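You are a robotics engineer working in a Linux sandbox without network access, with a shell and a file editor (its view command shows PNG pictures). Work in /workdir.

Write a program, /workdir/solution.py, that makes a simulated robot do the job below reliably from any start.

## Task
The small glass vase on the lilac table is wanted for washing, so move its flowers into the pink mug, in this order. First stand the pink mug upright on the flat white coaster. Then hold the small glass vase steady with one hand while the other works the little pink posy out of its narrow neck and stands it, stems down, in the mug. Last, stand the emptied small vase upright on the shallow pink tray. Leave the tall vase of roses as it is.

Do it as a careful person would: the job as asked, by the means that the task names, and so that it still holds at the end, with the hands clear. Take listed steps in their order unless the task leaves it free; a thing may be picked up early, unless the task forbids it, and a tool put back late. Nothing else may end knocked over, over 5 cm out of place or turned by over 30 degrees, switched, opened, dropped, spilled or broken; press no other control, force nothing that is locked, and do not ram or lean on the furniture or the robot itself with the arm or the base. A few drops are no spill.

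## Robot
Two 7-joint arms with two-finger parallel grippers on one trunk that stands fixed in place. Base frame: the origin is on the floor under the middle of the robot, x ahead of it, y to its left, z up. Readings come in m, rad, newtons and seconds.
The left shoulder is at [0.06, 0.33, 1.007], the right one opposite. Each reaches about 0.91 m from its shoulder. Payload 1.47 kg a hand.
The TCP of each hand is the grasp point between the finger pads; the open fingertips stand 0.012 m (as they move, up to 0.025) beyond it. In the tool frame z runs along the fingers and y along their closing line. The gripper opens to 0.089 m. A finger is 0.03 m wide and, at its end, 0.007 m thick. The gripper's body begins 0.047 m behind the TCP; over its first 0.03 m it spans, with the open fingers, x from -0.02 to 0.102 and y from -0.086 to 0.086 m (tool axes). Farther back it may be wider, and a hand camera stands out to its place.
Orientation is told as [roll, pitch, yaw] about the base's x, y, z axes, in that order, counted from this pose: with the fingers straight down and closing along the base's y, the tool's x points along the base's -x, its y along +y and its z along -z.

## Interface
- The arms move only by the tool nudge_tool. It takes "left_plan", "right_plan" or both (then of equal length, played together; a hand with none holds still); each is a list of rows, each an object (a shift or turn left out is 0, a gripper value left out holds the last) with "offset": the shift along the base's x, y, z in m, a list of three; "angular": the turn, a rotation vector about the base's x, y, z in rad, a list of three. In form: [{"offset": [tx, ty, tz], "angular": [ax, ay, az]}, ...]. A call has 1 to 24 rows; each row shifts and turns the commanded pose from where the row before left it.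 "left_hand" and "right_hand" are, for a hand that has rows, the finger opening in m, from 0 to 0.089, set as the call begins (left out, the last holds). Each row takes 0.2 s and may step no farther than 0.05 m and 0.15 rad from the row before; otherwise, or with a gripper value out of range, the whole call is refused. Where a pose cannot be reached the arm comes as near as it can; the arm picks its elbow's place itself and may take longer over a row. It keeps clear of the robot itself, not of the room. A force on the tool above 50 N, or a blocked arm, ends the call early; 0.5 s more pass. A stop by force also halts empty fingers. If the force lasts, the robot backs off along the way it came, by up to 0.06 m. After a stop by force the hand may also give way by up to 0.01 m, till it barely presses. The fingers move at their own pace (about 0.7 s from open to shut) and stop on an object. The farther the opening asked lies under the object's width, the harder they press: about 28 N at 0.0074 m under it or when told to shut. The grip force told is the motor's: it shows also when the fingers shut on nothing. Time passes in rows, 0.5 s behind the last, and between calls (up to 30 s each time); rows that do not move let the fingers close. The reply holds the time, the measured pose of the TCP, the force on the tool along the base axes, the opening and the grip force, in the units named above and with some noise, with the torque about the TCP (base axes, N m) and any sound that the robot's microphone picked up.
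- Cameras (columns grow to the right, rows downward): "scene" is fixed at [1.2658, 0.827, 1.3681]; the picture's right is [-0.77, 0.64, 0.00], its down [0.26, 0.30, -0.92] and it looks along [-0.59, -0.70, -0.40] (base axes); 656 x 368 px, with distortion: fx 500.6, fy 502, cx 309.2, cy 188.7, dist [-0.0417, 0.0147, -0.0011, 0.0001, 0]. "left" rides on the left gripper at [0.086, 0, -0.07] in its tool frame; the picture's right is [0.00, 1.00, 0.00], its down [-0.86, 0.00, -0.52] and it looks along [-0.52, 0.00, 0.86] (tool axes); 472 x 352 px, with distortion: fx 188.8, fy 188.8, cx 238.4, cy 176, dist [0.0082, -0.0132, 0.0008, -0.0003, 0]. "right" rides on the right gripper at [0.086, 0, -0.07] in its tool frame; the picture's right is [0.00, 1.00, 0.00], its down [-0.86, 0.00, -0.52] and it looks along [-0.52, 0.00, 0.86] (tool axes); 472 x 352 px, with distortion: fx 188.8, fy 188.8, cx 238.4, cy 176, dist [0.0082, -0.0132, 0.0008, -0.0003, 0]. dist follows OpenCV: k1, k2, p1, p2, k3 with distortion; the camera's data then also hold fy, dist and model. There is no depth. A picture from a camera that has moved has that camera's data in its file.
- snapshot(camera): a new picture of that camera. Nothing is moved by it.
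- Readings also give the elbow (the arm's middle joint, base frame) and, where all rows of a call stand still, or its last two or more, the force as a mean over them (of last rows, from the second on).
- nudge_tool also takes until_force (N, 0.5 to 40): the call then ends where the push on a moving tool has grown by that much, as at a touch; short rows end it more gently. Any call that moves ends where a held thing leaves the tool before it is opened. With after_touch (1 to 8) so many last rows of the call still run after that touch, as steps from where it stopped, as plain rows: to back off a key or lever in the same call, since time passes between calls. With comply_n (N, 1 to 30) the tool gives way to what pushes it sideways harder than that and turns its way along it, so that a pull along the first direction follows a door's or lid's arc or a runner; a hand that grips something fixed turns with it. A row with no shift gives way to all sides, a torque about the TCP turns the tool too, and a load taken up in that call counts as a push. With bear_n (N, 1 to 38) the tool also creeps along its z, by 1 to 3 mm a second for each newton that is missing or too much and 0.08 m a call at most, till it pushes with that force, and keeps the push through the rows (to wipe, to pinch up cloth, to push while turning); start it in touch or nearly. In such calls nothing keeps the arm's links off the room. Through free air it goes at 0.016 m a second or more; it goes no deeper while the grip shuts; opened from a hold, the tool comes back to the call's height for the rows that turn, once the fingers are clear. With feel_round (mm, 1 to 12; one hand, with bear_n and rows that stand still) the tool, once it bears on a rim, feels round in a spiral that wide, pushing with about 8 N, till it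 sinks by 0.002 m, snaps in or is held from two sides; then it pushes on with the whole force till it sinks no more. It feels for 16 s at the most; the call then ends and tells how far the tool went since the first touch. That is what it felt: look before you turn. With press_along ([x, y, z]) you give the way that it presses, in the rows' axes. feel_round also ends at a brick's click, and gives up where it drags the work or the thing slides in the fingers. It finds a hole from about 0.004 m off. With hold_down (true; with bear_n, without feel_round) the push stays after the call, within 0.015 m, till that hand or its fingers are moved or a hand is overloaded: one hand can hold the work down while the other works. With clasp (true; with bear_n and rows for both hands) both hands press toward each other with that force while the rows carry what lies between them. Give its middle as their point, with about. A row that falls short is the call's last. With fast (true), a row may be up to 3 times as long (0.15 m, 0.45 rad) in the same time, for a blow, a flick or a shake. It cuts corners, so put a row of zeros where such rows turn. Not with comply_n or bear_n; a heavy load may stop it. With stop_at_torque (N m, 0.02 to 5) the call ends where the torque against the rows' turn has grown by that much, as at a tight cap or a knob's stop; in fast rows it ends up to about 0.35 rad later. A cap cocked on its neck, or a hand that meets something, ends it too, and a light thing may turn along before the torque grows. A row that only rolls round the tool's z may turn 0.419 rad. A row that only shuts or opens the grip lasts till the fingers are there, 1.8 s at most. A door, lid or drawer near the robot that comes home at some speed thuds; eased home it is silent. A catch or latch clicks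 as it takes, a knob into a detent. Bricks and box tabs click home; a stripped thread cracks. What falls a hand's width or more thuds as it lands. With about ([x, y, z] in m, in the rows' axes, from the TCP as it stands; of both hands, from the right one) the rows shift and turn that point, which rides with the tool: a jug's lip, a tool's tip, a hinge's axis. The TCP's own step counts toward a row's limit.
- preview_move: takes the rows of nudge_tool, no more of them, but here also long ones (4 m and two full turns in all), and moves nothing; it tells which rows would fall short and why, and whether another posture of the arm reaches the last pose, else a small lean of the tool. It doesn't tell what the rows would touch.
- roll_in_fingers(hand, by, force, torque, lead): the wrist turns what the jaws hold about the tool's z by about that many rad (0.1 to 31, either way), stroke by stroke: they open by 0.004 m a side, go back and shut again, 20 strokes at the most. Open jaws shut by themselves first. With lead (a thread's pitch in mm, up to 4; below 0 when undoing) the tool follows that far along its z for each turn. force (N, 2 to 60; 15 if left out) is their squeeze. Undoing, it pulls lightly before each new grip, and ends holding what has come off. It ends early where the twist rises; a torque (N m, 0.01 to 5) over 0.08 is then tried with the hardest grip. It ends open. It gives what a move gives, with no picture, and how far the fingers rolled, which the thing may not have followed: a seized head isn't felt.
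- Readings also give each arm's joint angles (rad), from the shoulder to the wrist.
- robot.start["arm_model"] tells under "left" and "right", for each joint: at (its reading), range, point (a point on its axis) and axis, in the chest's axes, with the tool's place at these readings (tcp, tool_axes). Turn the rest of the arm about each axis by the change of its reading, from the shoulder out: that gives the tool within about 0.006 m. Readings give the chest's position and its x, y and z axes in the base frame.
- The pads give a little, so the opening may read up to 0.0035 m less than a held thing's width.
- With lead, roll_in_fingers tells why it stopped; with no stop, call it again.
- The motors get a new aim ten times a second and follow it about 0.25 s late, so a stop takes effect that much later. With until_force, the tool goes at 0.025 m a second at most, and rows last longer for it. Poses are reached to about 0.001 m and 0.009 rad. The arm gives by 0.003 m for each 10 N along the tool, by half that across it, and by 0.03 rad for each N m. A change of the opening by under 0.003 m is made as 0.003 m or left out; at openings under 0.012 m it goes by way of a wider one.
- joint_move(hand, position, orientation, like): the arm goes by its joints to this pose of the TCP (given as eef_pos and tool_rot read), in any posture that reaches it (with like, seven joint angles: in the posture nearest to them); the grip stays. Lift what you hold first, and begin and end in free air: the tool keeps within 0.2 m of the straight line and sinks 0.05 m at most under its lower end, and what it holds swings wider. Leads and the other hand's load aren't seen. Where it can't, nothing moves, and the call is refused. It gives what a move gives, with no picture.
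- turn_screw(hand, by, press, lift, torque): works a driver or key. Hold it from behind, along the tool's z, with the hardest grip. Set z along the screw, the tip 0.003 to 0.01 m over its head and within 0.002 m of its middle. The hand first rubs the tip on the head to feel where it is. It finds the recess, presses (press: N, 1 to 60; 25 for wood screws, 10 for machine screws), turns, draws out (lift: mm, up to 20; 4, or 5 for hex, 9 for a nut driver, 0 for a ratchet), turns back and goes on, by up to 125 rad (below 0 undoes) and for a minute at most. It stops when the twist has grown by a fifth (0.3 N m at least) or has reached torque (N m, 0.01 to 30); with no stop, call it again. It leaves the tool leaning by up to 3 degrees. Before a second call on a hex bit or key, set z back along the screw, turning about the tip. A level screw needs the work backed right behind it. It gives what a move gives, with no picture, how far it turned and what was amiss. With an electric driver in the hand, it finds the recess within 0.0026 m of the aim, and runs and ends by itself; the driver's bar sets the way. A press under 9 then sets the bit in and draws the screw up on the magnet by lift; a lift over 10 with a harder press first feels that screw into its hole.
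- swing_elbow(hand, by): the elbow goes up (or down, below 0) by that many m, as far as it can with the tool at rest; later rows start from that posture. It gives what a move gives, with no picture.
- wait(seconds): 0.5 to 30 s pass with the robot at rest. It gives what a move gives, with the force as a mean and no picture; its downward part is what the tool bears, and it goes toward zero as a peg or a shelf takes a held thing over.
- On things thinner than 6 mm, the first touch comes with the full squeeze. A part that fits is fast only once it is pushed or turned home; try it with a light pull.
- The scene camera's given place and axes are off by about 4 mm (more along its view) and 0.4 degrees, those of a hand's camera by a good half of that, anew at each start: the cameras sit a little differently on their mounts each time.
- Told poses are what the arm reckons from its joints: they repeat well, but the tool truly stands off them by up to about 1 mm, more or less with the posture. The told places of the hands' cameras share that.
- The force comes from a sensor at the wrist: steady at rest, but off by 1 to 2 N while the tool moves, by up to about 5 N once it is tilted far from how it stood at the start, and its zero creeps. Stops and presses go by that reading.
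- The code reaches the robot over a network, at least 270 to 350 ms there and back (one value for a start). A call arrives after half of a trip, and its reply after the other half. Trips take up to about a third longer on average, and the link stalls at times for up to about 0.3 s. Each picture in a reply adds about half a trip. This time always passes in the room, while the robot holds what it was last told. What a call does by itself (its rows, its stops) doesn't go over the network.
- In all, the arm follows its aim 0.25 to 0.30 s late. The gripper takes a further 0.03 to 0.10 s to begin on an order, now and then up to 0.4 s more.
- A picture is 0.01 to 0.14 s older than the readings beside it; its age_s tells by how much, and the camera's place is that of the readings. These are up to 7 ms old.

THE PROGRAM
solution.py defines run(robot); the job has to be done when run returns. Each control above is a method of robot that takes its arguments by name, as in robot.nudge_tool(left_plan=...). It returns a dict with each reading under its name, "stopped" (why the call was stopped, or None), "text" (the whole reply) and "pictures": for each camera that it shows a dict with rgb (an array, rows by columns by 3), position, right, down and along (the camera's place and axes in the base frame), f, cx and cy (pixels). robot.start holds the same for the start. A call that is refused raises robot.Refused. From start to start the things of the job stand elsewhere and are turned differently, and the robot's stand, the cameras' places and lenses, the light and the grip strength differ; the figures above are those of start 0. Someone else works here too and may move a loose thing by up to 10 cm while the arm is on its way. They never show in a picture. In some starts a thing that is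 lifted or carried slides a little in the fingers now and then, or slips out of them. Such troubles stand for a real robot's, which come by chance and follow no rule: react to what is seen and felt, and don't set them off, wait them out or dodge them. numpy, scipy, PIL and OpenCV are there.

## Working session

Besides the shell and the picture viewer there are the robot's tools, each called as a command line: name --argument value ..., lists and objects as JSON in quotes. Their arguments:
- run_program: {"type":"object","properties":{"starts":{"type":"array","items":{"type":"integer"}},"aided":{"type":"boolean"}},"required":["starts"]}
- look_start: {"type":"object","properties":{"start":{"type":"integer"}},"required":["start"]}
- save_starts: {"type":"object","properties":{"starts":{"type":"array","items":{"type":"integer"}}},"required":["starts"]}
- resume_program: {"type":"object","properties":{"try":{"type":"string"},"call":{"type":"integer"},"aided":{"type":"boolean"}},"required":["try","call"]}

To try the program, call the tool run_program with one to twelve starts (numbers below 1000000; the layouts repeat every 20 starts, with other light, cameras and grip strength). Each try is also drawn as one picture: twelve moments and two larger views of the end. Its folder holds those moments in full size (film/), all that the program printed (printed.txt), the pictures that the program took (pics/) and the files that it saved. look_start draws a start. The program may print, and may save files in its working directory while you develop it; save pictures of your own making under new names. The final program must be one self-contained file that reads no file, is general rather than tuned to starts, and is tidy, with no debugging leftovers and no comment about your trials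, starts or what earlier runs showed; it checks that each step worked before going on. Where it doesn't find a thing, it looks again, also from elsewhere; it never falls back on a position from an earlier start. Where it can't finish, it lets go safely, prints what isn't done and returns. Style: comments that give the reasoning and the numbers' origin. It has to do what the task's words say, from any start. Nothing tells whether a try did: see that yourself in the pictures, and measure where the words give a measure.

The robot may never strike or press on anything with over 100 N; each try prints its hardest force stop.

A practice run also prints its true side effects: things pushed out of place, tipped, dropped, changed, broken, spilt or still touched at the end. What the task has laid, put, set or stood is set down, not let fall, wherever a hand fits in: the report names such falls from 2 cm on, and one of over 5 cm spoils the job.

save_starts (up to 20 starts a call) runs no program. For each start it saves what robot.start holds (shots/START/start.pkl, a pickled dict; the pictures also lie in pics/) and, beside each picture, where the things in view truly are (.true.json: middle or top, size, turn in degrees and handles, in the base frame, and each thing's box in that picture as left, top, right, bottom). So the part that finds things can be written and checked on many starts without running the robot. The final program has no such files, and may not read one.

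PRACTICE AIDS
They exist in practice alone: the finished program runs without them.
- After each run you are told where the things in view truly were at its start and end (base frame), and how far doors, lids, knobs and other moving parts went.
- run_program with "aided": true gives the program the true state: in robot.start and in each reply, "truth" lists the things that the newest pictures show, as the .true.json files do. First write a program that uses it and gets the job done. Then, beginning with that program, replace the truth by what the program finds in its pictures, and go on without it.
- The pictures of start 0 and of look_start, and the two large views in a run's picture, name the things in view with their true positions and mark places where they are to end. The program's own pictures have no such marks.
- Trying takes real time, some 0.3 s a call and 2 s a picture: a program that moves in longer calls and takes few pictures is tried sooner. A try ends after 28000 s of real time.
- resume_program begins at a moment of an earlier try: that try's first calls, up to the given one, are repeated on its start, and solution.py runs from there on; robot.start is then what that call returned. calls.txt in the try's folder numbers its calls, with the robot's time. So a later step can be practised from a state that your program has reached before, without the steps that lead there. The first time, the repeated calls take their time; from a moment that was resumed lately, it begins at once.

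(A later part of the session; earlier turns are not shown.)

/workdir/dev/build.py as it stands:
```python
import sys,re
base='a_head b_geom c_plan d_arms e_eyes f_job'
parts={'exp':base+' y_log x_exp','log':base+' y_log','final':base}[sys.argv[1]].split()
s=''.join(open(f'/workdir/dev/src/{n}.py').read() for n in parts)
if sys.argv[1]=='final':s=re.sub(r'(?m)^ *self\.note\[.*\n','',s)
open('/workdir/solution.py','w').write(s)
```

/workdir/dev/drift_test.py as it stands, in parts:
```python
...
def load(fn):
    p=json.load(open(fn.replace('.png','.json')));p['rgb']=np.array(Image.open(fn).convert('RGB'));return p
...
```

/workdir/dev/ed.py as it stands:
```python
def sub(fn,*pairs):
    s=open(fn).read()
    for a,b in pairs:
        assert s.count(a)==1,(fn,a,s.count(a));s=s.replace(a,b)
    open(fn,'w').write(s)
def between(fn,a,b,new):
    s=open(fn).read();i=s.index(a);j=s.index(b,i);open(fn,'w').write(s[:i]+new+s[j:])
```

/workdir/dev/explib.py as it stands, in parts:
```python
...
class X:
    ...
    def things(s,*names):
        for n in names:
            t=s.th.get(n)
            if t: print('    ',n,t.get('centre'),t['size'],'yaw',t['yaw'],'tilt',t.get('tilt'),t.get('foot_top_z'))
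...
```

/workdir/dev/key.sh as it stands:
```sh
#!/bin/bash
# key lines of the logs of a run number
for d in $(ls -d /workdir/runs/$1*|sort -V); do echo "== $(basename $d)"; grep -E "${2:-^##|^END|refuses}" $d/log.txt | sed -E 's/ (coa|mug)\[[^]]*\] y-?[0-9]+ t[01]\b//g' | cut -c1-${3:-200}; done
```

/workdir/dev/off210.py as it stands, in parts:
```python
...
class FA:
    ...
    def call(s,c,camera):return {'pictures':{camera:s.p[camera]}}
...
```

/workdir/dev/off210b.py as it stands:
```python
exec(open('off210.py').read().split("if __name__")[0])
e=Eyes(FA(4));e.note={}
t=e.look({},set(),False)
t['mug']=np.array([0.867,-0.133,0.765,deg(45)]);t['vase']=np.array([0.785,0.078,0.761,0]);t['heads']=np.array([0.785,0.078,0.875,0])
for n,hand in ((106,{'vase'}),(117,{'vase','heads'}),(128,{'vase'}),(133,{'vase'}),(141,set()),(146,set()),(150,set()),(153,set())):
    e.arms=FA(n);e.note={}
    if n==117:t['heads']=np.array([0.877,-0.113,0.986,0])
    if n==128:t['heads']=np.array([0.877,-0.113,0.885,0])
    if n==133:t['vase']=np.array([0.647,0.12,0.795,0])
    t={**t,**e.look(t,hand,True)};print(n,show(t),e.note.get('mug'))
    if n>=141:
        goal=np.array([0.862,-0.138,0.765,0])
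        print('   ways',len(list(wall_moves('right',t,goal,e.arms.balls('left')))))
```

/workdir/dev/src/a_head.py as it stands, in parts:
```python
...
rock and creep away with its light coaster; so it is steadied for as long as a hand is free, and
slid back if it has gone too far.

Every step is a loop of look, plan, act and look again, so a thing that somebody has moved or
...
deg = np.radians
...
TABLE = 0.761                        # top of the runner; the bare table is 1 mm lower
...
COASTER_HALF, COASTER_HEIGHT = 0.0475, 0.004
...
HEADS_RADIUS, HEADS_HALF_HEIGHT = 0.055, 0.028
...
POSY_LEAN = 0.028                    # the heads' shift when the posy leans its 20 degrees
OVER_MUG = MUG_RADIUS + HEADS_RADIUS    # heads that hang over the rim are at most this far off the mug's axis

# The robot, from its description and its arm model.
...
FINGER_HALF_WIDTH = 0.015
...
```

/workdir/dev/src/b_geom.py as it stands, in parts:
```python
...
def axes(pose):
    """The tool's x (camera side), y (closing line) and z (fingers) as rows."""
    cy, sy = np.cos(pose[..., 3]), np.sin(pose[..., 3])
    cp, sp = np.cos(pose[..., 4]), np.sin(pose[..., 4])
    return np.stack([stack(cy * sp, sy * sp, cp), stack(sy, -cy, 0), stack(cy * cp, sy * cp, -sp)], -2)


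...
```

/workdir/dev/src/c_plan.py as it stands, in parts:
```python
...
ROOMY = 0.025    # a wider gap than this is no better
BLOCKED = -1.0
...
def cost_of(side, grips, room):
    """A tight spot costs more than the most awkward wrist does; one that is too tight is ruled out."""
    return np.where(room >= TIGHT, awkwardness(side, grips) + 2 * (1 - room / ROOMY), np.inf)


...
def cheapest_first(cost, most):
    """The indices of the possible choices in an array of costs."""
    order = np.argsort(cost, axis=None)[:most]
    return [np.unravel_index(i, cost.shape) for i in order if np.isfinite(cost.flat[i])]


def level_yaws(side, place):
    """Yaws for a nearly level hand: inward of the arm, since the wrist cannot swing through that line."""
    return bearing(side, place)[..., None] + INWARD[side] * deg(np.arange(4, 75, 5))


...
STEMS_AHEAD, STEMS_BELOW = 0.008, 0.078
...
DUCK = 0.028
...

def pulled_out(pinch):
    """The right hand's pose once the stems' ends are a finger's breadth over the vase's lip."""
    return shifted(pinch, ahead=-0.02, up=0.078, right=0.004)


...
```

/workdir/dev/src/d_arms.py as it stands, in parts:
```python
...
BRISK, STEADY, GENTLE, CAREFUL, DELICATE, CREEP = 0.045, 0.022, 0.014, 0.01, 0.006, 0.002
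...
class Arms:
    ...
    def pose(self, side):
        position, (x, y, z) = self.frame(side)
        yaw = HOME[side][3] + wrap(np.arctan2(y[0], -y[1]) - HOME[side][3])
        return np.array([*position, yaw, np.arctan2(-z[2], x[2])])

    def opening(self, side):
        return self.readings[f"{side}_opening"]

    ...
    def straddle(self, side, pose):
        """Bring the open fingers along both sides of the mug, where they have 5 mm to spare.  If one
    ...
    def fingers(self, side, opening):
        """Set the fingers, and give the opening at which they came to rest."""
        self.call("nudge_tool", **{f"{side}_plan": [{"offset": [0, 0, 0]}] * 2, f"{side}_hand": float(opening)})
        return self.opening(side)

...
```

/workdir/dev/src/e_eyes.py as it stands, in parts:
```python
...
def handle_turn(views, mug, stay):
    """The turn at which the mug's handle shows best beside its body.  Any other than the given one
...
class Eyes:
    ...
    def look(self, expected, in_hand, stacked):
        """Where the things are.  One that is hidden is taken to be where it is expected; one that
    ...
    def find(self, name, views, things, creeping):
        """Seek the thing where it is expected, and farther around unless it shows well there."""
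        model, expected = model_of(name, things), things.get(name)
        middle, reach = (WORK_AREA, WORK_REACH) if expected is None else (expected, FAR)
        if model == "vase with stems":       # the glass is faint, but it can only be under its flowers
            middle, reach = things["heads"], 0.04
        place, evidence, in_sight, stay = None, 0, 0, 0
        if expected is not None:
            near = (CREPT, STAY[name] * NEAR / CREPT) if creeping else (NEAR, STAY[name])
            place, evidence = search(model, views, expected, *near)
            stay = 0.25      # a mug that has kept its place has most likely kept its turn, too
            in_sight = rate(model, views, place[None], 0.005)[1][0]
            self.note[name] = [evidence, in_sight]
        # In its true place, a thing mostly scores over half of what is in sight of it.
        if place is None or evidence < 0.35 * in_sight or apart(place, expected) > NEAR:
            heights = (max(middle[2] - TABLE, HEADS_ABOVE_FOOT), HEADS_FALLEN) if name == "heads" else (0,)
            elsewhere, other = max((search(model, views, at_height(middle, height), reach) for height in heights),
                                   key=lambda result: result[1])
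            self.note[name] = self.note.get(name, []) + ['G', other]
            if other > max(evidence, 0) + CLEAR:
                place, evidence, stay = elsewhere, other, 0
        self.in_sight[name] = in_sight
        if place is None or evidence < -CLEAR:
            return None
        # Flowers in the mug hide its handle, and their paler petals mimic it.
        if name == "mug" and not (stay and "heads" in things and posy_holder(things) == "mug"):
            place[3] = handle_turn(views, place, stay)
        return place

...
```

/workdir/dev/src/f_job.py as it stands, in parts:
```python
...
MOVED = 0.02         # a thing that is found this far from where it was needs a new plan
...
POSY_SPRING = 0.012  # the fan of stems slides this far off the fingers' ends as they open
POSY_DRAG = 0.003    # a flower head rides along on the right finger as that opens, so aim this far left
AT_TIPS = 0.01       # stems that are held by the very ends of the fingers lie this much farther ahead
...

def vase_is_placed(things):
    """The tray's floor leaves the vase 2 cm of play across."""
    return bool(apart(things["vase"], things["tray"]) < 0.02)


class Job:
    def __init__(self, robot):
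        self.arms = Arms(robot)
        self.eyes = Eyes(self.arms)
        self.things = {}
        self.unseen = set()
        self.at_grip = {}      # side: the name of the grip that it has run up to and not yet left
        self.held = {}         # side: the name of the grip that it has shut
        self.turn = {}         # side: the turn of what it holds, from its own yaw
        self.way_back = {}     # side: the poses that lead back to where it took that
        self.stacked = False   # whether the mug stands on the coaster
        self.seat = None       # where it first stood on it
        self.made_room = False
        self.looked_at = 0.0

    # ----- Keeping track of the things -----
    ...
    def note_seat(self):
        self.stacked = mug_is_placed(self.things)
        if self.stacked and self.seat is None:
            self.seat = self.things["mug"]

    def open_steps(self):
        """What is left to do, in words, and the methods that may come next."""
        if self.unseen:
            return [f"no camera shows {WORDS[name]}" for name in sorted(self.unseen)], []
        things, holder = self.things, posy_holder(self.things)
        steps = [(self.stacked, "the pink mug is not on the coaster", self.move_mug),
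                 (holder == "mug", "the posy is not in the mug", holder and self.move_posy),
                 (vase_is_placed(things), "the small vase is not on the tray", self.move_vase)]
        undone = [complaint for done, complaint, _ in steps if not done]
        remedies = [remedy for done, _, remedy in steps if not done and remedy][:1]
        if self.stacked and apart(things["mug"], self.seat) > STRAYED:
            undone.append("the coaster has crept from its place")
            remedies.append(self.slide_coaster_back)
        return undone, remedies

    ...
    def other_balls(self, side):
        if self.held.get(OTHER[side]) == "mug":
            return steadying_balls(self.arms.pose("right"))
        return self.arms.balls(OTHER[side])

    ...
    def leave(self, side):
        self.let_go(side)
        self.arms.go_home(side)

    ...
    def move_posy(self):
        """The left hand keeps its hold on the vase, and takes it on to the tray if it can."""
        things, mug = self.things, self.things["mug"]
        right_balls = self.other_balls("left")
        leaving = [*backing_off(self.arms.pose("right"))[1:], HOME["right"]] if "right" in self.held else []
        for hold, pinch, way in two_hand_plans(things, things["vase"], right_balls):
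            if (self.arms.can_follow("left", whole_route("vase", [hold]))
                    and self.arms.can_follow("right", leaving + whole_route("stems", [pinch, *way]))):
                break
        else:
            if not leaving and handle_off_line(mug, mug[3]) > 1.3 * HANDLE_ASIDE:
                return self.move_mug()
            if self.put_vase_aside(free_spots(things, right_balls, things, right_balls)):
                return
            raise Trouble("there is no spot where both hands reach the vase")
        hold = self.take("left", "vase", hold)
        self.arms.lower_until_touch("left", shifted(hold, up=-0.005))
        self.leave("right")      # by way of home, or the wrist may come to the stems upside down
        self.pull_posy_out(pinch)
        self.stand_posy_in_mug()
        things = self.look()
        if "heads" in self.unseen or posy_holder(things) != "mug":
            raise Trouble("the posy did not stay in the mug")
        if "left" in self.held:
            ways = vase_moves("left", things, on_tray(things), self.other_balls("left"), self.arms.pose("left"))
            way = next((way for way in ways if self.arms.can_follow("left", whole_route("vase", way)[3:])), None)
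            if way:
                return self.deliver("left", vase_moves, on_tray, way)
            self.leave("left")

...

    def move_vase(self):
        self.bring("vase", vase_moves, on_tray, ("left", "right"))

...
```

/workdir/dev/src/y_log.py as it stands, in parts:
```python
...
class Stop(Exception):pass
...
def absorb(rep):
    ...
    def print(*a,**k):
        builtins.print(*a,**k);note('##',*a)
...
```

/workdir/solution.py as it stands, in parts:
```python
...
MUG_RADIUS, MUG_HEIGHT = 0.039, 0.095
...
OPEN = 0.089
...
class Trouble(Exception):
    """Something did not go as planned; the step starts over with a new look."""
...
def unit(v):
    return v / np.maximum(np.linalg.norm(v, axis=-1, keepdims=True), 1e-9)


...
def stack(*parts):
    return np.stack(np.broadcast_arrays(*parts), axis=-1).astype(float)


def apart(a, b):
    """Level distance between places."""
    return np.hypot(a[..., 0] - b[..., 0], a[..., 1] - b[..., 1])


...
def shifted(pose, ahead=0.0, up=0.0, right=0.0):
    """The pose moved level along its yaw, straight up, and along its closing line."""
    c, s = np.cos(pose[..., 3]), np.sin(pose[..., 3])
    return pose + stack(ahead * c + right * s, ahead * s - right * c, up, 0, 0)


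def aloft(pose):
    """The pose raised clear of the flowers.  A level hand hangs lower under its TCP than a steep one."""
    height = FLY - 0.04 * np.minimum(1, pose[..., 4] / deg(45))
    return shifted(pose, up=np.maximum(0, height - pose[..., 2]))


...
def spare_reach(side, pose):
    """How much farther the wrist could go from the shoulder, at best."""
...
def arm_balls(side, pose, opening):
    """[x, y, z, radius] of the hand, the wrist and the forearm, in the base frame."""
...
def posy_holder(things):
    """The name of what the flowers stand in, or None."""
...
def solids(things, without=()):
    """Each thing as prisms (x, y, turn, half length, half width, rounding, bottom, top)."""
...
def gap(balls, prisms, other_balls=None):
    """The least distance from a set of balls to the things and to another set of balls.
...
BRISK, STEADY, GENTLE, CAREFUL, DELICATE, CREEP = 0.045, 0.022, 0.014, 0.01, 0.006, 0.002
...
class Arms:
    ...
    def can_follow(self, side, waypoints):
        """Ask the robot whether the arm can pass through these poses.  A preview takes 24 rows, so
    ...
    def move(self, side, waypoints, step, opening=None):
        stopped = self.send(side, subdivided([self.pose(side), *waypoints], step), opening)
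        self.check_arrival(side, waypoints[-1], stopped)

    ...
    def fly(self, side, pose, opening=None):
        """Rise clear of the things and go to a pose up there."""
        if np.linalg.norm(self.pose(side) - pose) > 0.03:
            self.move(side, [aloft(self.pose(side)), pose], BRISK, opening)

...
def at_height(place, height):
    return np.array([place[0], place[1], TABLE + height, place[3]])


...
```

```bash
cd /workdir/dev; export OMP_NUM_THREADS=1; python - <<'EOF'
from ed import *
sub('src/e_eyes.py',
('''        # Flowers in the mug hide its handle, and their paler petals mimic it.
        if name == "mug" and not (stay and "heads" in things and posy_holder(things) == "mug"):
            place[3] = handle_turn(views, place, stay)
''','''        # Flowers over the mug hide its handle, and their paler petals mimic it.
        under_flowers = creeping and "heads" in things and apart(things["heads"], place) < OVER_MUG
        if name == "mug" and not (stay and under_flowers):
            place[3] = handle_turn(views, place, stay)
'''))
sub('src/c_plan.py',
('''def pulled_out(pinch):
''','''def righting_moves(side, things, other_balls):
    """Ways for the shut fingers to push flower heads that hang over the mug's rim, the best first.

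    Such a posy lies on the rim like a lever, so a lift would tip it out.  A level push on its crown
    swings the stems down into the mug.  The push begins just beyond the crown and ends where it
    barely touches an upright posy.  The fingers must lie across it or point along it."""
    mug = things["mug"]
    out, yaws = unit((things["heads"] - mug)[:2]), level_yaws(side, mug)
    outward = np.cos(yaws - np.arctan2(out[1], out[0]))
    start, end = (shifted(stack(*mug[:2] + radius * out, mug[2] + MUG_HEIGHT + 0.025, yaws, 0),
                          ahead=-0.01 + 0.01 * np.minimum(outward, 0)) for radius in (0.15, 0.075))
    poses = between([aloft(start), start, end], 4)
    room = gap(arm_balls(side, poses, 0.0), solids(things, without=("heads",)), other_balls).min(0)
    room = np.where((spare_reach(side, poses).min(0) > 0.001) & (outward < 0.5), np.minimum(room, ROOMY), BLOCKED)
    for (i,) in cheapest_first(cost_of(side, start, room) + 2 * np.abs(outward), 4):
        yield [aloft(start[i]), start[i], end[i]]


def pulled_out(pinch):
'''))
sub('src/f_job.py',
('''def vase_is_placed(things):
''','''def posy_hangs_over(things):
    """The middle of an upright posy's heads is well within the mug's rim."""
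    return posy_holder(things) == "mug" and bool(apart(things["heads"], things["mug"]) > MUG_RADIUS)


def vase_is_placed(things):
'''),
('''        self.made_room = False
''','''        self.made_room = False
        self.pushes_left = 2   # tries at righting a posy that hangs over the rim, before the job goes on
'''),
('''                 (vase_is_placed(things), "the small''','''                 (not posy_hangs_over(things), "the posy hangs over the mug's rim",
                  self.pushes_left and self.right_posy),
                 (vase_is_placed(things), "the small'''),
('''        if "heads" in self.unseen or posy_holder(things) != "mug":
            raise Trouble("the posy did not stay in the mug")
''','''        if "heads" in self.unseen or posy_holder(things) != "mug" or posy_hangs_over(things):
            raise Trouble("the posy did not stay upright in the mug")
'''),
('''    def move_vase(self):
''','''    def right_posy(self):
        self.pushes_left -= 1
        for side in ("right", "left"):
            for above, start, end in righting_moves(side, self.things, self.other_balls(side)):
                if self.arms.can_follow(side, [above, start, end]):
                    planned = self.things["mug"]
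                    self.arms.fly(side, above, 0.0)
                    if apart(self.look()["mug"], planned) > MOVED:
                        raise Trouble("the mug is not as it was")
                    self.arms.move(side, [start], STEADY)
                    self.arms.move(side, [end, start], DELICATE)
                    return self.arms.fly(side, above, OPEN)
        raise Trouble("no hand can get behind the flower heads")

    def move_vase(self):
'''))
EOF
cat > src/x_exp.py <<'EOF'

# dev only: let the posy go off-centre so that it falls over the rim
POSY_DRAG=-0.013
POSY_SPRING=0.004
EOF
python build.py exp; python -m py_compile ../solution.py && echo ok
```

```text
ok
```

run_program --starts '[120,121,125,128,133,139]' --aided true

```text
start 120: the program ran to its end; ended at 232 s after 148 calls; force stops 0; side effects: posy on the floor; picture: runs/060_start120/film.png
truly, at the start (base frame, m): mug middle [0.629, 0.008, 0.808], turned -119.0 degrees; coaster middle [0.608, -0.142, 0.763], turned -130.0 degrees; small glass vase middle [0.8, -0.01, 0.795], turned -90.0 degrees; pink posy middle [0.8, -0.016, 0.835], turned -90.0 degrees; staff mug top [0.638, 0.024, 0.768], turned -119.0 degrees; nib drying tray middle [0.7, 0.17, 0.768], turned -90.0 degrees
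truly, at the end (base frame, m): mug middle [0.624, -0.156, 0.812], turned 15.0 degrees; coaster middle [0.597, -0.145, 0.763], turned -120.0 degrees; small glass vase middle [0.809, -0.071, 0.795], turned -118.0 degrees; staff mug top [0.606, -0.16, 0.772], turned 15.0 degrees; nib drying tray middle [0.7, 0.17, 0.768], turned -90.0 degrees
truly, parts that move: lilac table near leaf first support bar slides from 0 (shut) to 420 (open) mm: 0 at the start, 0 to 0 on the way, 0 at the end; lilac table near leaf second support bar slides from 0 (shut) to 420 (open) mm: 0 at the start, 0 to 0 on the way, 0 at the end
Starting over: the posy did not stay upright in the mug.
Not done: no camera shows the posy.

start 121: the program ran to its end; ended at 162 s after 103 calls; force stops 0; side effects: none; picture: runs/060_start121/film.png
truly, at the start (base frame, m): mug middle [0.584, -0.262, 0.809], turned -1.0 degrees; coaster middle [0.709, -0.283, 0.764], turned -93.0 degrees; small glass vase middle [0.75, -0.06, 0.795], turned -90.0 degrees; pink posy middle [0.75, -0.066, 0.835], turned -90.0 degrees; staff mug top [0.566, -0.262, 0.768], turned -1.0 degrees; nib drying tray middle [0.65, 0.12, 0.768], turned -90.0 degrees
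truly, at the end (base frame, m): mug middle [0.719, -0.281, 0.813], turned 25.0 degrees; coaster middle [0.711, -0.284, 0.763], turned -93.0 degrees; small glass vase middle [0.647, 0.127, 0.799], turned -130.0 degrees; pink posy middle [0.868, -0.332, 0.825], turned 33.0 degrees; staff mug top [0.703, -0.288, 0.772], turned 25.0 degrees; nib drying tray middle [0.65, 0.12, 0.768], turned -90.0 degrees
Starting over: the posy did not stay upright in the mug.
Not done: the posy is not in the mug.

start 125: the program ran to its end; ended at 137 s after 86 calls; force stops 0; side effects: none; picture: runs/060_start125/film.png
truly, at the start (base frame, m): mug middle [0.499, -0.074, 0.808], turned 45.0 degrees; coaster middle [0.709, -0.182, 0.764], turned -93.0 degrees; small glass vase middle [0.75, 0.04, 0.795], turned -90.0 degrees; pink posy middle [0.75, 0.034, 0.835], turned -90.0 degrees; staff mug top [0.486, -0.087, 0.768], turned 45.0 degrees; nib drying tray middle [0.65, 0.22, 0.768], turned -90.0 degrees
truly, at the end (base frame, m): mug middle [0.718, -0.18, 0.813], turned 27.0 degrees; coaster middle [0.711, -0.183, 0.763], turned -93.0 degrees; small glass vase middle [0.652, 0.228, 0.799], turned -32.0 degrees; pink posy middle [0.718, -0.183, 0.842], turned 87.0 degrees; staff mug top [0.702, -0.188, 0.772], turned 27.0 degrees; nib drying tray middle [0.65, 0.22, 0.768], turned -91.0 degrees
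Done: the posy stands in the mug on the coaster, and the vase on the tray.

start 128: the program ran to its end; ended at 202 s after 123 calls; force stops 0; side effects: posy on the floor; picture: runs/060_start128/film.png
truly, at the start (base frame, m): mug middle [0.498, 0.118, 0.808], turned -155.0 degrees; coaster middle [0.674, -0.084, 0.764], turned 89.0 degrees; small glass vase middle [0.75, 0.14, 0.795], turned -90.0 degrees; pink posy middle [0.75, 0.134, 0.835], turned -90.0 degrees; staff mug top [0.514, 0.126, 0.768], turned -155.0 degrees; nib drying tray middle [0.65, 0.32, 0.768], turned -90.0 degrees
truly, at the end (base frame, m): mug middle [0.678, -0.082, 0.813], turned 92.0 degrees; coaster middle [0.673, -0.086, 0.763], turned 89.0 degrees; small glass vase middle [0.761, 0.176, 0.795], turned -135.0 degrees; staff mug top [0.678, -0.099, 0.772], turned 92.0 degrees; nib drying tray middle [0.65, 0.32, 0.768], turned -90.0 degrees
Starting over: the posy did not stay upright in the mug.
Not done: no camera shows the posy.

start 133: the program ran to its end; ended at 194 s after 121 calls; force stops 0; side effects: none; picture: runs/060_start133/film.png
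truly, at the start (base frame, m): mug middle [0.52, -0.106, 0.809], turned 164.0 degrees; coaster middle [0.708, -0.131, 0.764], turned -91.0 degrees; small glass vase middle [0.75, 0.09, 0.795], turned -90.0 degrees; pink posy middle [0.75, 0.084, 0.835], turned -90.0 degrees; staff mug top [0.538, -0.112, 0.768], turned 164.0 degrees; nib drying tray middle [0.65, 0.27, 0.768], turned -90.0 degrees
truly, at the end (base frame, m): mug middle [0.717, -0.125, 0.813], turned 39.0 degrees; coaster middle [0.711, -0.132, 0.763], turned -91.0 degrees; small glass vase middle [0.656, 0.268, 0.799], turned -85.0 degrees; pink posy middle [0.854, -0.134, 0.825], turned 38.0 degrees; staff mug top [0.703, -0.136, 0.772], turned 39.0 degrees; nib drying tray middle [0.65, 0.27, 0.768], turned -90.0 degrees
Starting over: the mug slipped from the right hand.
Starting over: the posy did not stay upright in the mug.
Not done: the posy is not in the mug.

start 139: the program ran to its end; ended at 247 s after 165 calls; force stops 0; side effects: none; picture: runs/060_start139/film.png
truly, at the start (base frame, m): mug middle [0.545, -0.014, 0.808], turned -104.0 degrees; coaster middle [0.7, -0.073, 0.763], turned 59.0 degrees; small glass vase middle [0.75, 0.04, 0.795], turned -90.0 degrees; pink posy middle [0.75, 0.034, 0.835], turned -90.0 degrees; staff mug top [0.549, 0.004, 0.768], turned -104.0 degrees; nib drying tray middle [0.65, 0.22, 0.768], turned -90.0 degrees
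truly, at the end (base frame, m): mug middle [0.709, -0.076, 0.812], turned 44.0 degrees; coaster middle [0.704, -0.074, 0.763], turned 59.0 degrees; small glass vase middle [0.667, 0.172, 0.795], turned -32.0 degrees; pink posy middle [0.641, 0.116, 0.798], turned 68.0 degrees; staff mug top [0.696, -0.088, 0.772], turned 44.0 degrees; nib drying tray middle [0.66, 0.268, 0.767], turned -88.0 degrees
Starting over: the vase slipped from the left hand.
Starting over: the posy did not stay upright in the mug.
Starting over: the right hand did not get hold of the vase.
Not done: no camera shows the posy.
```

```bash
cd /workdir/dev; cp final_048.py ../solution.py; ./key.sh 060 "release_posy|right_posy" 175 | sed -E 's/ F\[[^]]*\]//; s/release_posy\///'
```

```text
== 060_start120
108 173s carry r (606 -186 877 y46 p0) o18 posy[614 -187 883] y-47 t2 REL(f5 s1 u6) t2
109 175s fingers r (606 -186 876 y46 p0) o56 posy[621 -198 888] y-45 t42 REL(f2 s13 u12) t42
110 177s fingers r (606 -186 876 y46 p0) o88 posy[758 -681 366] y-112 t47 REL(f-245 s451 u-510) t47
111 178s straddle r (606 -186 875 y46 p-0) o88 STOP:touch posy[1189 -644 65] y-40 t166 REL(f74 s732 u-810) t166
112 179s straddle r (605 -187 875 y46 p0) o88 REL(f76 s731 u-810) t165
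113 181s straddle r (602 -182 876 y46 p0) o88 STOP:touch REL(f73 s736 u-811) t165
114 182s straddle r (602 -183 875 y46 p0) o88 REL(f77 s736 u-810) t165
115 184s straddle r (610 -191 875 y46 p0) o89 STOP:touch REL(f75 s725 u-810) t165
116 185s straddle r (608 -189 876 y46 p-0) o88 REL(f73 s727 u-811) t165
== 060_start121
60 94s carry r (701 -311 878 y33 p-0) o33 posy[706 -310 878] y-126 t8 REL(f11 s-0 u-0) t8
61 96s fingers r (701 -311 877 y33 p0) o55 posy[704 -310 874] y-121 t14 REL(f9 s-2 u-3) t14
62 97s fingers r (701 -311 877 y32 p0) o89 posy[864 -339 830] y40 t152 REL(f117 s112 u-47) t152
63 99s straddle r (701 -310 875 y33 p-0) o89 STOP:touch posy[868 -332 825] y33 t165 REL(f123 s108 u-50) t165
64 100s straddle r (700 -312 877 y32 p-0) o89 REL(f125 s107 u-52) t165
65 102s straddle r (699 -306 876 y33 p0) o89 STOP:touch REL(f123 s113 u-50) t165
66 103s straddle r (698 -308 876 y33 p-0) o89 REL(f125 s112 u-51) t165
67 104s straddle r (704 -314 875 y33 p0) o89 STOP:touch REL(f122 s104 u-50) t165
68 106s straddle r (702 -315 877 y32 p-0) o89 REL(f125 s103 u-52) t165
== 060_start125
60 97s carry r (700 -208 878 y42 p-0) o34 posy[701 -202 874] y-166 t4 REL(f10 s-1 u-4) t4
61 99s fingers r (700 -208 877 y42 p-0) o55 posy[704 -204 872] y-171 t2 REL(f11 s3 u-5) t2
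62 100s fingers r (700 -208 877 y42 p-0) o89 posy[710 -218 880] y-178 t14 REL(f5 s18 u3) t14
63 102s straddle r (700 -207 876 y42 p0) o89 STOP:touch posy[718 -205 873] y152 t14 REL(f17 s16 u-3) t14
64 103s straddle r (700 -209 877 y42 p-0) o89 posy[716 -181 842] y85 t2 REL(f26 s-6 u-35) t2
65 104s straddle r (696 -203 876 y42 p-0) o89 STOP:touch REL(f25 s0 u-34) t2
66 106s straddle r (696 -205 876 y42 p0) o89 REL(f26 s-1 u-34) t2
67 108s straddle r (704 -211 875 y42 p-0) o89 STOP:touch posy[719 -182 842] y86 t2 REL(f26 s-7 u-33) t2
68 109s straddle r (703 -212 877 y42 p0) o89 REL(f27 s-7 u-35) t3
== 060_start128
84 140s carry r (682 -116 876 y55 p-0) o33 posy[682 -111 873] y-154 t3 REL(f9 s-0 u-3) t3
85 142s fingers r (682 -116 877 y55 p-0) o55 posy[686 -113 871] y-158 t3 REL(f9 s5 u-6) t3
86 143s fingers r (682 -116 877 y55 p-0) o89 posy[694 -126 881] y-163 t20 REL(f3 s19 u4) t20
87 145s straddle r (683 -114 875 y55 p0) o89 STOP:touch REL(f3 s19 u5) t21
88 146s straddle r (682 -116 876 y55 p-0) o89 mug[677 -81 813] y92 t2 REL(f3 s20 u5) t21
89 148s straddle r (678 -112 875 y55 p-0) o89 STOP:touch posy[691 -123 876] y-165 t12 REL(f4 s21 u1) t12
90 149s straddle r (678 -114 876 y55 p0) o89 REL(f4 s21 u1) t13
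91 151s straddle r (687 -118 876 y55 p-0) o89 STOP:touch posy[699 -128 883] y-162 t26 REL(f3 s19 u7) t26
92 152s straddle r (685 -118 876 y55 p-0) o89 posy[697 -128 883] y-163 t23 REL(f4 s19 u6) t23
== 060_start133
79 129s carry r (703 -153 876 y46 p-0) o34 posy[708 -149 875] y-110 t7 REL(f12 s-1 u-1) t7
80 130s fingers r (702 -153 877 y46 p-0) o54 posy[705 -152 872] y-104 t17 REL(f8 s-2 u-5) t17
81 132s fingers r (702 -153 877 y46 p-0) o88 posy[854 -134 825] y38 t162 REL(f113 s95 u-52) t162
82 133s straddle r (702 -152 876 y46 p-0) o88 STOP:touch REL(f112 s96 u-52) t162
83 135s straddle r (702 -154 876 y46 p0) o88 REL(f114 s94 u-51) t162
84 136s straddle r (698 -148 876 y46 p-0) o88 STOP:touch REL(f112 s102 u-51) t162
85 137s straddle r (698 -151 877 y46 p0) o88 REL(f116 s99 u-51) t162
86 139s straddle r (706 -156 876 y46 p-0) o88 STOP:touch REL(f113 s91 u-51) t162
87 140s straddle r (705 -158 877 y46 p0) o88 REL(f114 s90 u-51) t162
== 060_start139
102 157s carry r (693 -106 878 y50 p-0) o18 posy[702 -104 886] y-33 t2 REL(f7 s-1 u8) t2
103 158s fingers r (693 -106 877 y50 p0) o55 posy[709 -108 878] y-39 t6 REL(f9 s8 u1) t6
104 160s fingers r (693 -106 877 y50 p0) o89 posy[712 -115 875] y-51 t11 REL(f7 s15 u-2) t11
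105 162s straddle r (693 -105 874 y50 p0) o89 STOP:touch posy[713 -114 872] y-51 t11 REL(f8 s15 u-2) t11
106 163s straddle r (693 -107 877 y50 p-0) o89 posy[713 -115 875] y-51 t12 REL(f8 s15 u-2) t12
107 164s straddle r (688 -102 874 y50 p-0) o89 STOP:touch posy[709 -111 870] y-51 t10 REL(f8 s16 u-4) t10
108 166s straddle r (690 -103 877 y50 p0) o89 posy[710 -112 873] y-51 t10 REL(f7 s15 u-4) t10
109 167s straddle r (696 -110 874 y49 p0) o89 STOP:touch posy[716 -117 873] y-51 t14 REL(f8 s14 u-1) t14
110 168s straddle r (696 -109 877 y50 p0) o89 REL(f8 s15 u-2) t13
```

```bash
cd /workdir/dev; for s in 120 121 125 128 133 139; do n=$(grep -m1 "release_posy/carry" ../runs/060_start$s/log.txt | cut -d' ' -f1); echo "$s: $(sed -n "$((n-2)),$((n))p" ../runs/060_start$s/calls.txt | tr '\n' ';')"; done
cat > src/x_exp.py <<'EOF'

LEFT,BACK=0.017,0.012
def _run(robot):
    job=Job(robot);A=job.arms;A.call('snapshot',camera='left');A.call('snapshot',camera='scene')
    P=A.pose('right');t=TH['mug'];a=deg(t['yaw']);mug=np.array([t['centre'][0]-.019*np.cos(a),t['centre'][1]-.019*np.sin(a),TABLE+COASTER_HEIGHT])
    M=axes(P)[[2,1],:2];out=[]
    def show(w,snap=True):
        if snap:A.call('snapshot',camera='left')
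        t=TH['pink posy'];b=deg(t['yaw']);c=np.array(t['centre']);q=M@(c[:2]-0.006*np.array([np.cos(b),np.sin(b)])-mug[:2])*1000
        out.append('%s(%.0f %.0f z%.0f t%d)'%(w,*q,1000*c[2],t['tilt']))
    over=shifted(stack(mug[0],mug[1],mug[2]+MUG_HEIGHT+FINGER_HALF_WIDTH+0.002,P[3],0),ahead=-STEMS_AHEAD)
    out.append('off%s o%.0f'%(np.round(1000*M@(P-over)[:2]),1000*A.opening('right')))
    release=shifted(over,ahead=-BACK,right=-LEFT)
    A.move('right',[shifted(over,up=P[2]-over[2]),shifted(over,up=0.025),release],CAREFUL);show('at',False)
    for o in (0.055,OPEN):A.fingers('right',o);show('o',False)
    mid=shifted(over,ahead=-BACK,right=-0.003)
    A.move('right',[mid],DELICATE);show('mid',False)
    with suppress(Trouble):A.straddle('right',shifted(mid,up=-DUCK))
    show('duck%.0f'%(1000*A.pose('right')[2]),False)
    A.move('right',[shifted(A.pose('right'),ahead=-.095)],CAREFUL);show('end')
    builtins.print(LEFT,BACK,' '.join(out))
def run(robot):
    absorb(robot.start);_run(robot)
EOF
python build.py exp
```

```text
120: 106 169.6 s snapshot;107 170.2 s snapshot;108 173.3 s nudge_tool;
121: 58 90.4 s snapshot;59 91.0 s snapshot;60 94.1 s nudge_tool;
125: 58 93.4 s snapshot;59 94.0 s snapshot;60 97.1 s nudge_tool;
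128: 82 135.8 s snapshot;83 136.8 s snapshot;84 139.9 s nudge_tool;
133: 77 125.0 s snapshot;78 125.5 s snapshot;79 128.6 s nudge_tool;
139: 100 153.3 s snapshot;101 153.8 s snapshot;102 156.8 s nudge_tool;
```

resume_program --try "060_start121" --call 59 --aided true

```text
start 121: the program ran to its end; ended at 106 s after 9 calls; force stops 0; side effects: bud vase is still touched; runner is still touched; picture: runs/061_start121/film.png
truly, at the start (base frame, m): mug middle [0.584, -0.262, 0.809], turned -1.0 degrees; coaster middle [0.709, -0.283, 0.764], turned -93.0 degrees; small glass vase middle [0.75, -0.06, 0.795], turned -90.0 degrees; pink posy middle [0.75, -0.066, 0.835], turned -90.0 degrees; staff mug top [0.566, -0.262, 0.768], turned -1.0 degrees; nib drying tray middle [0.65, 0.12, 0.768], turned -90.0 degrees
truly, at the end (base frame, m): mug middle [0.713, -0.279, 0.813], turned 22.0 degrees; coaster middle [0.705, -0.282, 0.763], turned -96.0 degrees; small glass vase middle [0.753, -0.059, 0.795], turned -88.0 degrees; pink posy middle [0.672, -0.279, 0.852], turned -123.0 degrees; staff mug top [0.697, -0.285, 0.772], turned 22.0 degrees; nib drying tray middle [0.65, 0.12, 0.768], turned -90.0 degrees
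truly, parts that move: lilac table near leaf second support bar slides from 0 (shut) to 420 (open) mm: 0 at the start, 0 to 0 on the way, 0 at the end; lilac table near leaf first support bar slides from 0 (shut) to 420 (open) mm: 0 at the start, 0 to 0 on the way, 0 at the end
0.017 0.012 off[ 2. -1.] o33 at(-9 -16 z877 t5) o(-8 -23 z874 t3) o(-12 -38 z882 t22) mid(-14 -25 z875 t8) duck848(-13 -25 z852 t5) end(-13 -25 z852 t5)
```

resume_program --try "060_start125" --call 59 --aided true

```text
start 125: the program ran to its end; ended at 109 s after 9 calls; force stops 0; side effects: bud vase is still touched; runner is still touched; picture: runs/062_start125/film.png
truly, at the start (base frame, m): mug middle [0.499, -0.074, 0.808], turned 45.0 degrees; coaster middle [0.709, -0.182, 0.764], turned -93.0 degrees; small glass vase middle [0.75, 0.04, 0.795], turned -90.0 degrees; pink posy middle [0.75, 0.034, 0.835], turned -90.0 degrees; staff mug top [0.486, -0.087, 0.768], turned 45.0 degrees; nib drying tray middle [0.65, 0.22, 0.768], turned -90.0 degrees
truly, at the end (base frame, m): mug middle [0.716, -0.179, 0.813], turned 26.0 degrees; coaster middle [0.709, -0.182, 0.763], turned -93.0 degrees; small glass vase middle [0.752, 0.04, 0.795], turned -89.0 degrees; pink posy middle [0.689, -0.183, 0.842], turned -132.0 degrees; staff mug top [0.699, -0.186, 0.772], turned 26.0 degrees; nib drying tray middle [0.65, 0.22, 0.768], turned -90.0 degrees
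truly, parts that move: lilac table near leaf second support bar slides from 0 (shut) to 420 (open) mm: 0 at the start, 0 to 0 on the way, 0 at the end; lilac table near leaf first support bar slides from 0 (shut) to 420 (open) mm: 0 at the start, 0 to 0 on the way, 0 at the end
0.017 0.012 off[ 4. -3.] o34 at(-10 -18 z874 t3) o(-7 -17 z867 t8) o(1 -14 z842 t8) mid(0 -11 z842 t3) duck848(1 -11 z842 t3) end(1 -11 z842 t3)
```

resume_program --try "060_start128" --call 83 --aided true

```text
start 128: the program ran to its end; ended at 152 s after 9 calls; force stops 0; side effects: bud vase is still touched; runner is still touched; picture: runs/063_start128/film.png
truly, at the start (base frame, m): mug middle [0.498, 0.118, 0.808], turned -155.0 degrees; coaster middle [0.674, -0.084, 0.764], turned 89.0 degrees; small glass vase middle [0.75, 0.14, 0.795], turned -90.0 degrees; pink posy middle [0.75, 0.134, 0.835], turned -90.0 degrees; staff mug top [0.514, 0.126, 0.768], turned -155.0 degrees; nib drying tray middle [0.65, 0.32, 0.768], turned -90.0 degrees
truly, at the end (base frame, m): mug middle [0.675, -0.081, 0.813], turned 92.0 degrees; coaster middle [0.671, -0.086, 0.763], turned 89.0 degrees; small glass vase middle [0.761, 0.176, 0.795], turned -135.0 degrees; pink posy middle [0.669, -0.114, 0.839], turned 174.0 degrees; staff mug top [0.676, -0.098, 0.772], turned 92.0 degrees; nib drying tray middle [0.65, 0.32, 0.768], turned -90.0 degrees
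truly, parts that move: lilac table near leaf first support bar slides from 0 (shut) to 420 (open) mm: 0 at the start, 0 to 0 on the way, 0 at the end; lilac table near leaf second support bar slides from 0 (shut) to 420 (open) mm: 0 at the start, 0 to 0 on the way, 0 at the end
0.017 0.012 off[ 3. -1.] o33 at(-10 -17 z874 t3) o(-11 -11 z867 t11) o(-9 6 z868 t8) mid(-7 16 z872 t3) duck850(-11 15 z845 t1) end(-14 8 z839 t4)
```

resume_program --try "060_start133" --call 78 --aided true

```text
start 133: the program ran to its end; ended at 140 s after 9 calls; force stops 0; side effects: bud vase is still touched; runner is still touched; picture: runs/064_start133/film.png
truly, at the start (base frame, m): mug middle [0.52, -0.106, 0.809], turned 164.0 degrees; coaster middle [0.708, -0.131, 0.764], turned -91.0 degrees; small glass vase middle [0.75, 0.09, 0.795], turned -90.0 degrees; pink posy middle [0.75, 0.084, 0.835], turned -90.0 degrees; staff mug top [0.538, -0.112, 0.768], turned 164.0 degrees; nib drying tray middle [0.65, 0.27, 0.768], turned -90.0 degrees
truly, at the end (base frame, m): mug middle [0.713, -0.123, 0.813], turned 38.0 degrees; coaster middle [0.707, -0.131, 0.763], turned -92.0 degrees; small glass vase middle [0.751, 0.091, 0.795], turned -88.0 degrees; pink posy middle [0.674, -0.132, 0.852], turned -112.0 degrees; staff mug top [0.699, -0.134, 0.772], turned 38.0 degrees; nib drying tray middle [0.65, 0.27, 0.768], turned -90.0 degrees
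truly, parts that move: lilac table near leaf second support bar slides from 0 (shut) to 420 (open) mm: 0 at the start, 0 to 0 on the way, 0 at the end; lilac table near leaf first support bar slides from 0 (shut) to 420 (open) mm: 0 at the start, 0 to 0 on the way, 0 at the end
0.017 0.012 off[2. 0.] o34 at(-7 -17 z875 t3) o(-8 -22 z875 t3) o(-10 -39 z884 t26) mid(-12 -26 z874 t12) duck849(-10 -24 z852 t4) end(-10 -24 z852 t4)
```

resume_program --try "060_start139" --call 101 --aided true

```text
start 139: the program ran to its end; ended at 171 s after 9 calls; force stops 0; side effects: bud vase is still touched; runner is still touched; picture: runs/065_start139/film.png
truly, at the start (base frame, m): mug middle [0.545, -0.014, 0.808], turned -104.0 degrees; coaster middle [0.7, -0.073, 0.763], turned 59.0 degrees; small glass vase middle [0.75, 0.04, 0.795], turned -90.0 degrees; pink posy middle [0.75, 0.034, 0.835], turned -90.0 degrees; staff mug top [0.549, 0.004, 0.768], turned -104.0 degrees; nib drying tray middle [0.65, 0.22, 0.768], turned -90.0 degrees
truly, at the end (base frame, m): mug middle [0.7, -0.077, 0.812], turned 41.0 degrees; coaster middle [0.697, -0.075, 0.763], turned 56.0 degrees; small glass vase middle [0.607, 0.077, 0.795], turned -56.0 degrees; pink posy middle [0.66, 0.046, 0.825], turned -60.0 degrees; staff mug top [0.686, -0.089, 0.772], turned 41.0 degrees; nib drying tray middle [0.65, 0.22, 0.768], turned -90.0 degrees
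truly, parts that move: lilac table near leaf first support bar slides from 0 (shut) to 420 (open) mm: 0 at the start, 0 to 0 on the way, 0 at the end; lilac table near leaf second support bar slides from 0 (shut) to 420 (open) mm: 0 at the start, 0 to 0 on the way, 0 at the end
0.017 0.012 off[1. 2.] o18 at(-13 -17 z885 t4) o(-13 -22 z878 t4) o(84 -114 z826 t167) mid(85 -116 z825 t165) duck849(85 -116 z825 t165) end(85 -116 z825 t165)
```

resume_program --try "060_start120" --call 107 --aided true

```text
start 120: the program ran to its end; ended at 186 s after 9 calls; force stops 0; side effects: bud vase is still touched; picture: runs/066_start120/film.png
truly, at the start (base frame, m): mug middle [0.629, 0.008, 0.808], turned -119.0 degrees; coaster middle [0.608, -0.142, 0.763], turned -130.0 degrees; small glass vase middle [0.8, -0.01, 0.795], turned -90.0 degrees; pink posy middle [0.8, -0.016, 0.835], turned -90.0 degrees; staff mug top [0.638, 0.024, 0.768], turned -119.0 degrees; nib drying tray middle [0.7, 0.17, 0.768], turned -90.0 degrees
truly, at the end (base frame, m): mug middle [0.621, -0.137, 0.812], turned 26.0 degrees; coaster middle [0.61, -0.141, 0.763], turned -129.0 degrees; small glass vase middle [0.809, -0.071, 0.795], turned -120.0 degrees; pink posy middle [0.596, -0.155, 0.839], turned 177.0 degrees; staff mug top [0.605, -0.144, 0.772], turned 26.0 degrees; nib drying tray middle [0.7, 0.17, 0.768], turned -90.0 degrees
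truly, parts that move: lilac table near leaf first support bar slides from 0 (shut) to 420 (open) mm: 0 at the start, 0 to 0 on the way, 0 at the end; lilac table near leaf second support bar slides from 0 (shut) to 420 (open) mm: 0 at the start, 0 to 0 on the way, 0 at the end
0.017 0.012 off[-8. 14.] o33 at(-10 -17 z874 t3) o(-11 -11 z866 t10) o(-11 -11 z859 t12) mid(-8 2 z859 t10) duck849(3 -0 z847 t20) end(-5 6 z839 t3)
```

```bash
cd /workdir/dev; export OMP_NUM_THREADS=1; cp src/x_exp.py x_exp_061.py; python - <<'EOF'
from ed import *
between('src/f_job.py','    def right_posy(self):','    def move_vase(self):',
'''    def right_posy(self):
        """From above its starting point, the hand first looks whether all is still as planned."""
        self.pushes_left -= 1
        planned = self.things["mug"]
        for side in ("right", "left"):
            for above, start, end in righting_moves(side, self.things, self.other_balls(side)):
                if not self.arms.can_follow(side, [above, start, end]):
                    continue
                self.arms.fly(side, above, 0.0)
                if not posy_hangs_over(self.look()) or apart(self.things["mug"], planned) > MOVED:
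                    raise Trouble("the mug and the posy are not as they were")
                self.arms.move(side, [start], STEADY)
                self.arms.move(side, [end, start], DELICATE)
                self.arms.fly(side, above)
                return self.leave(side)
        raise Trouble("no hand can get behind the flower heads")

''')
sub('src/f_job.py',
("# a flower head rides along on the right finger as that opens, so aim this far left",
 "# a head may ride along on an opening finger, mostly the right; so aim this far left"))
sub('src/a_head.py',
('''slid back if it has gone too far.
''','''slid back if it has gone too far.  A posy that ends up hanging over the mug's rim is pushed upright.
'''),
('''OVER_MUG = MUG_RADIUS + HEADS_RADIUS    # heads that hang over the rim are at most this far off the mug's axis
''','''OVER_MUG = MUG_RADIUS + HEADS_RADIUS     # the farthest from its axis that heads can rest on the mug
'''))
EOF
python build.py final; python -m py_compile ../solution.py && echo compiles; awk 'length>120' ../solution.py | wc -l; diff final_048.py ../solution.py | grep -c '^[<>]'
cat > off201.py <<'EOF'
exec(open('showlook.py').read().split("if __name__")[0])
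exec(open('src/f_job.py').read())
for run_,i in (('054_start201',1),('029_start44',16),('033_start70',20),('038_start110',18)):
    L=pickle.load(open(f'/workdir/runs/{run_}/looks.pkl','rb'))[i]
    class R:
        start=L['readings'];Refused=RuntimeError;log=[]
        def snapshot(s,camera):return {'pictures':{camera:L['pics'][camera]}}
        def preview_move(s,**k):return {}
    job=Job(R());job.eyes.note={};job.eyes.shifts=dict(L['shifts']);job.things=dict(L['expected']);job.stacked=True
    job.things['heads']=at_height(job.things['heads'],0.126)
    job.look();job.note_seat();u,r=job.open_steps();print(run_,u,[x.__name__ for x in r])
    job.arms.move=lambda side,w,step,opening=None:print('   move',side,[np.round(p,2).tolist() for p in w][-2:],opening)
    job.leave=lambda side:print('   leave')
    try:job.right_posy()
    except Trouble as t:print('   trouble',t)
EOF
python off201.py; python off210b.py | tail -8 | cut -c1-90
```

```text
compiles
0
63
054_start201 ["the posy hangs over the mug's rim"] ['right_posy']
   move right [[0.43, -0.27, 1.04, 0.56, 0.62], [0.82, -0.38, 1.0, 1.01, 0.0]] 0.0
   move right [[0.82, -0.38, 0.88, 1.01, 0.0]] None
   move right [[0.76, -0.34, 0.88, 1.01, 0.0], [0.82, -0.38, 0.88, 1.01, 0.0]] None
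   move right [[0.43, -0.27, 1.04, 0.56, 0.62], [0.82, -0.38, 1.0, 1.01, 0.0]] None
   leave
029_start44 ["the posy hangs over the mug's rim", 'the small vase is not on the tray'] ['right_posy']
   move left [[0.43, 0.27, 1.04, -0.56, 0.63], [0.85, 0.09, 1.0, -0.89, 0.0]] 0.0
   move left [[0.85, 0.09, 0.88, -0.89, 0.0]] None
   move left [[0.8, 0.04, 0.88, -0.89, 0.0], [0.85, 0.09, 0.88, -0.89, 0.0]] None
   move left [[0.43, 0.27, 1.04, -0.56, 0.63], [0.85, 0.09, 1.0, -0.89, 0.0]] None
   leave
033_start70 ["the posy hangs over the mug's rim", 'the small vase is not on the tray'] ['right_posy']
   trouble no hand can get behind the flower heads
038_start110 ["the posy hangs over the mug's rim"] ['right_posy']
   trouble no hand can get behind the flower heads
141 heads(876 -114 885 0°) mug(886 -101 765 41°) vase(647 113 764 0°) tray(649 119 761 90°
   ways 4
146 heads(877 -108 885 0°) mug(887 -102 765 41°) vase(648 113 764 0°) tray(649 118 761 90°
   ways 4
150 heads(876 -113 885 0°) mug(886 -101 765 41°) vase(647 113 764 0°) tray(649 118 761 90°
   ways 4
153 heads(876 -113 885 0°) mug(886 -101 765 41°) vase(647 113 764 0°) tray(649 118 761 90°
   ways 4
```

```bash
cd /workdir/dev; cp ../solution.py final_067.py; cp -r src src_bak7; grep -c -E "truth|pickle|LOG|\.note\b" ../solution.py
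```

```text
0
```

run_program --starts '[221,230,222]'

```text
start 221: the program ran to its end; ended at 130 s after 84 calls; force stops 0; side effects: none; picture: runs/067_start221/film.png
truly, at the start (base frame, m): mug middle [0.584, -0.262, 0.809], turned -1.0 degrees; coaster middle [0.709, -0.282, 0.764], turned -93.0 degrees; small glass vase middle [0.75, -0.06, 0.795], turned -90.0 degrees; pink posy middle [0.75, -0.066, 0.835], turned -90.0 degrees; staff mug top [0.566, -0.262, 0.768], turned -1.0 degrees; nib drying tray middle [0.65, 0.12, 0.768], turned -90.0 degrees
truly, at the end (base frame, m): mug middle [0.716, -0.277, 0.813], turned 26.0 degrees; coaster middle [0.708, -0.281, 0.763], turned -93.0 degrees; small glass vase middle [0.649, 0.123, 0.799], turned -89.0 degrees; pink posy middle [0.683, -0.281, 0.842], turned -142.0 degrees; staff mug top [0.7, -0.285, 0.772], turned 26.0 degrees; nib drying tray middle [0.65, 0.12, 0.768], turned -90.0 degrees
Done: the posy stands in the mug on the coaster, and the vase on the tray.

start 230: the program ran to its end; ended at 212 s after 125 calls; force stops 0; side effects: none; picture: runs/067_start230/film.png
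truly, at the start (base frame, m): mug middle [0.541, -0.06, 0.808], turned -79.0 degrees; coaster middle [0.874, -0.125, 0.763], turned 53.0 degrees; small glass vase middle [0.75, -0.06, 0.795], turned -90.0 degrees; pink posy middle [0.75, -0.066, 0.835], turned -90.0 degrees; staff mug top [0.538, -0.042, 0.768], turned -79.0 degrees; nib drying tray middle [0.65, 0.12, 0.768], turned -90.0 degrees
truly, at the end (base frame, m): mug middle [0.881, -0.132, 0.812], turned 30.0 degrees; coaster middle [0.874, -0.134, 0.763], turned 61.0 degrees; small glass vase middle [0.649, 0.118, 0.799], turned -87.0 degrees; pink posy middle [0.854, -0.147, 0.841], turned -136.0 degrees; staff mug top [0.865, -0.141, 0.772], turned 30.0 degrees; nib drying tray middle [0.65, 0.12, 0.768], turned -90.0 degrees
Done: the posy stands in the mug on the coaster, and the vase on the tray.

start 222: the program ran to its end; ended at 163 s after 104 calls; force stops 0; side effects: none; picture: runs/067_start222/film.png
truly, at the start (base frame, m): mug middle [0.492, -0.012, 0.808], turned 58.0 degrees; coaster middle [0.877, 0.018, 0.763], turned -131.0 degrees; small glass vase middle [0.75, 0.09, 0.795], turned -90.0 degrees; pink posy middle [0.75, 0.084, 0.835], turned -90.0 degrees; staff mug top [0.482, -0.027, 0.768], turned 58.0 degrees; nib drying tray middle [0.65, 0.27, 0.768], turned -90.0 degrees
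truly, at the end (base frame, m): mug middle [0.865, 0.023, 0.812], turned 44.0 degrees; coaster middle [0.862, 0.018, 0.763], turned -121.0 degrees; small glass vase middle [0.648, 0.272, 0.799], turned -87.0 degrees; pink posy middle [0.843, -0.001, 0.839], turned 167.0 degrees; staff mug top [0.852, 0.011, 0.772], turned 44.0 degrees; nib drying tray middle [0.65, 0.27, 0.768], turned -91.0 degrees
Done: the posy stands in the mug on the coaster, and the vase on the tray.
```

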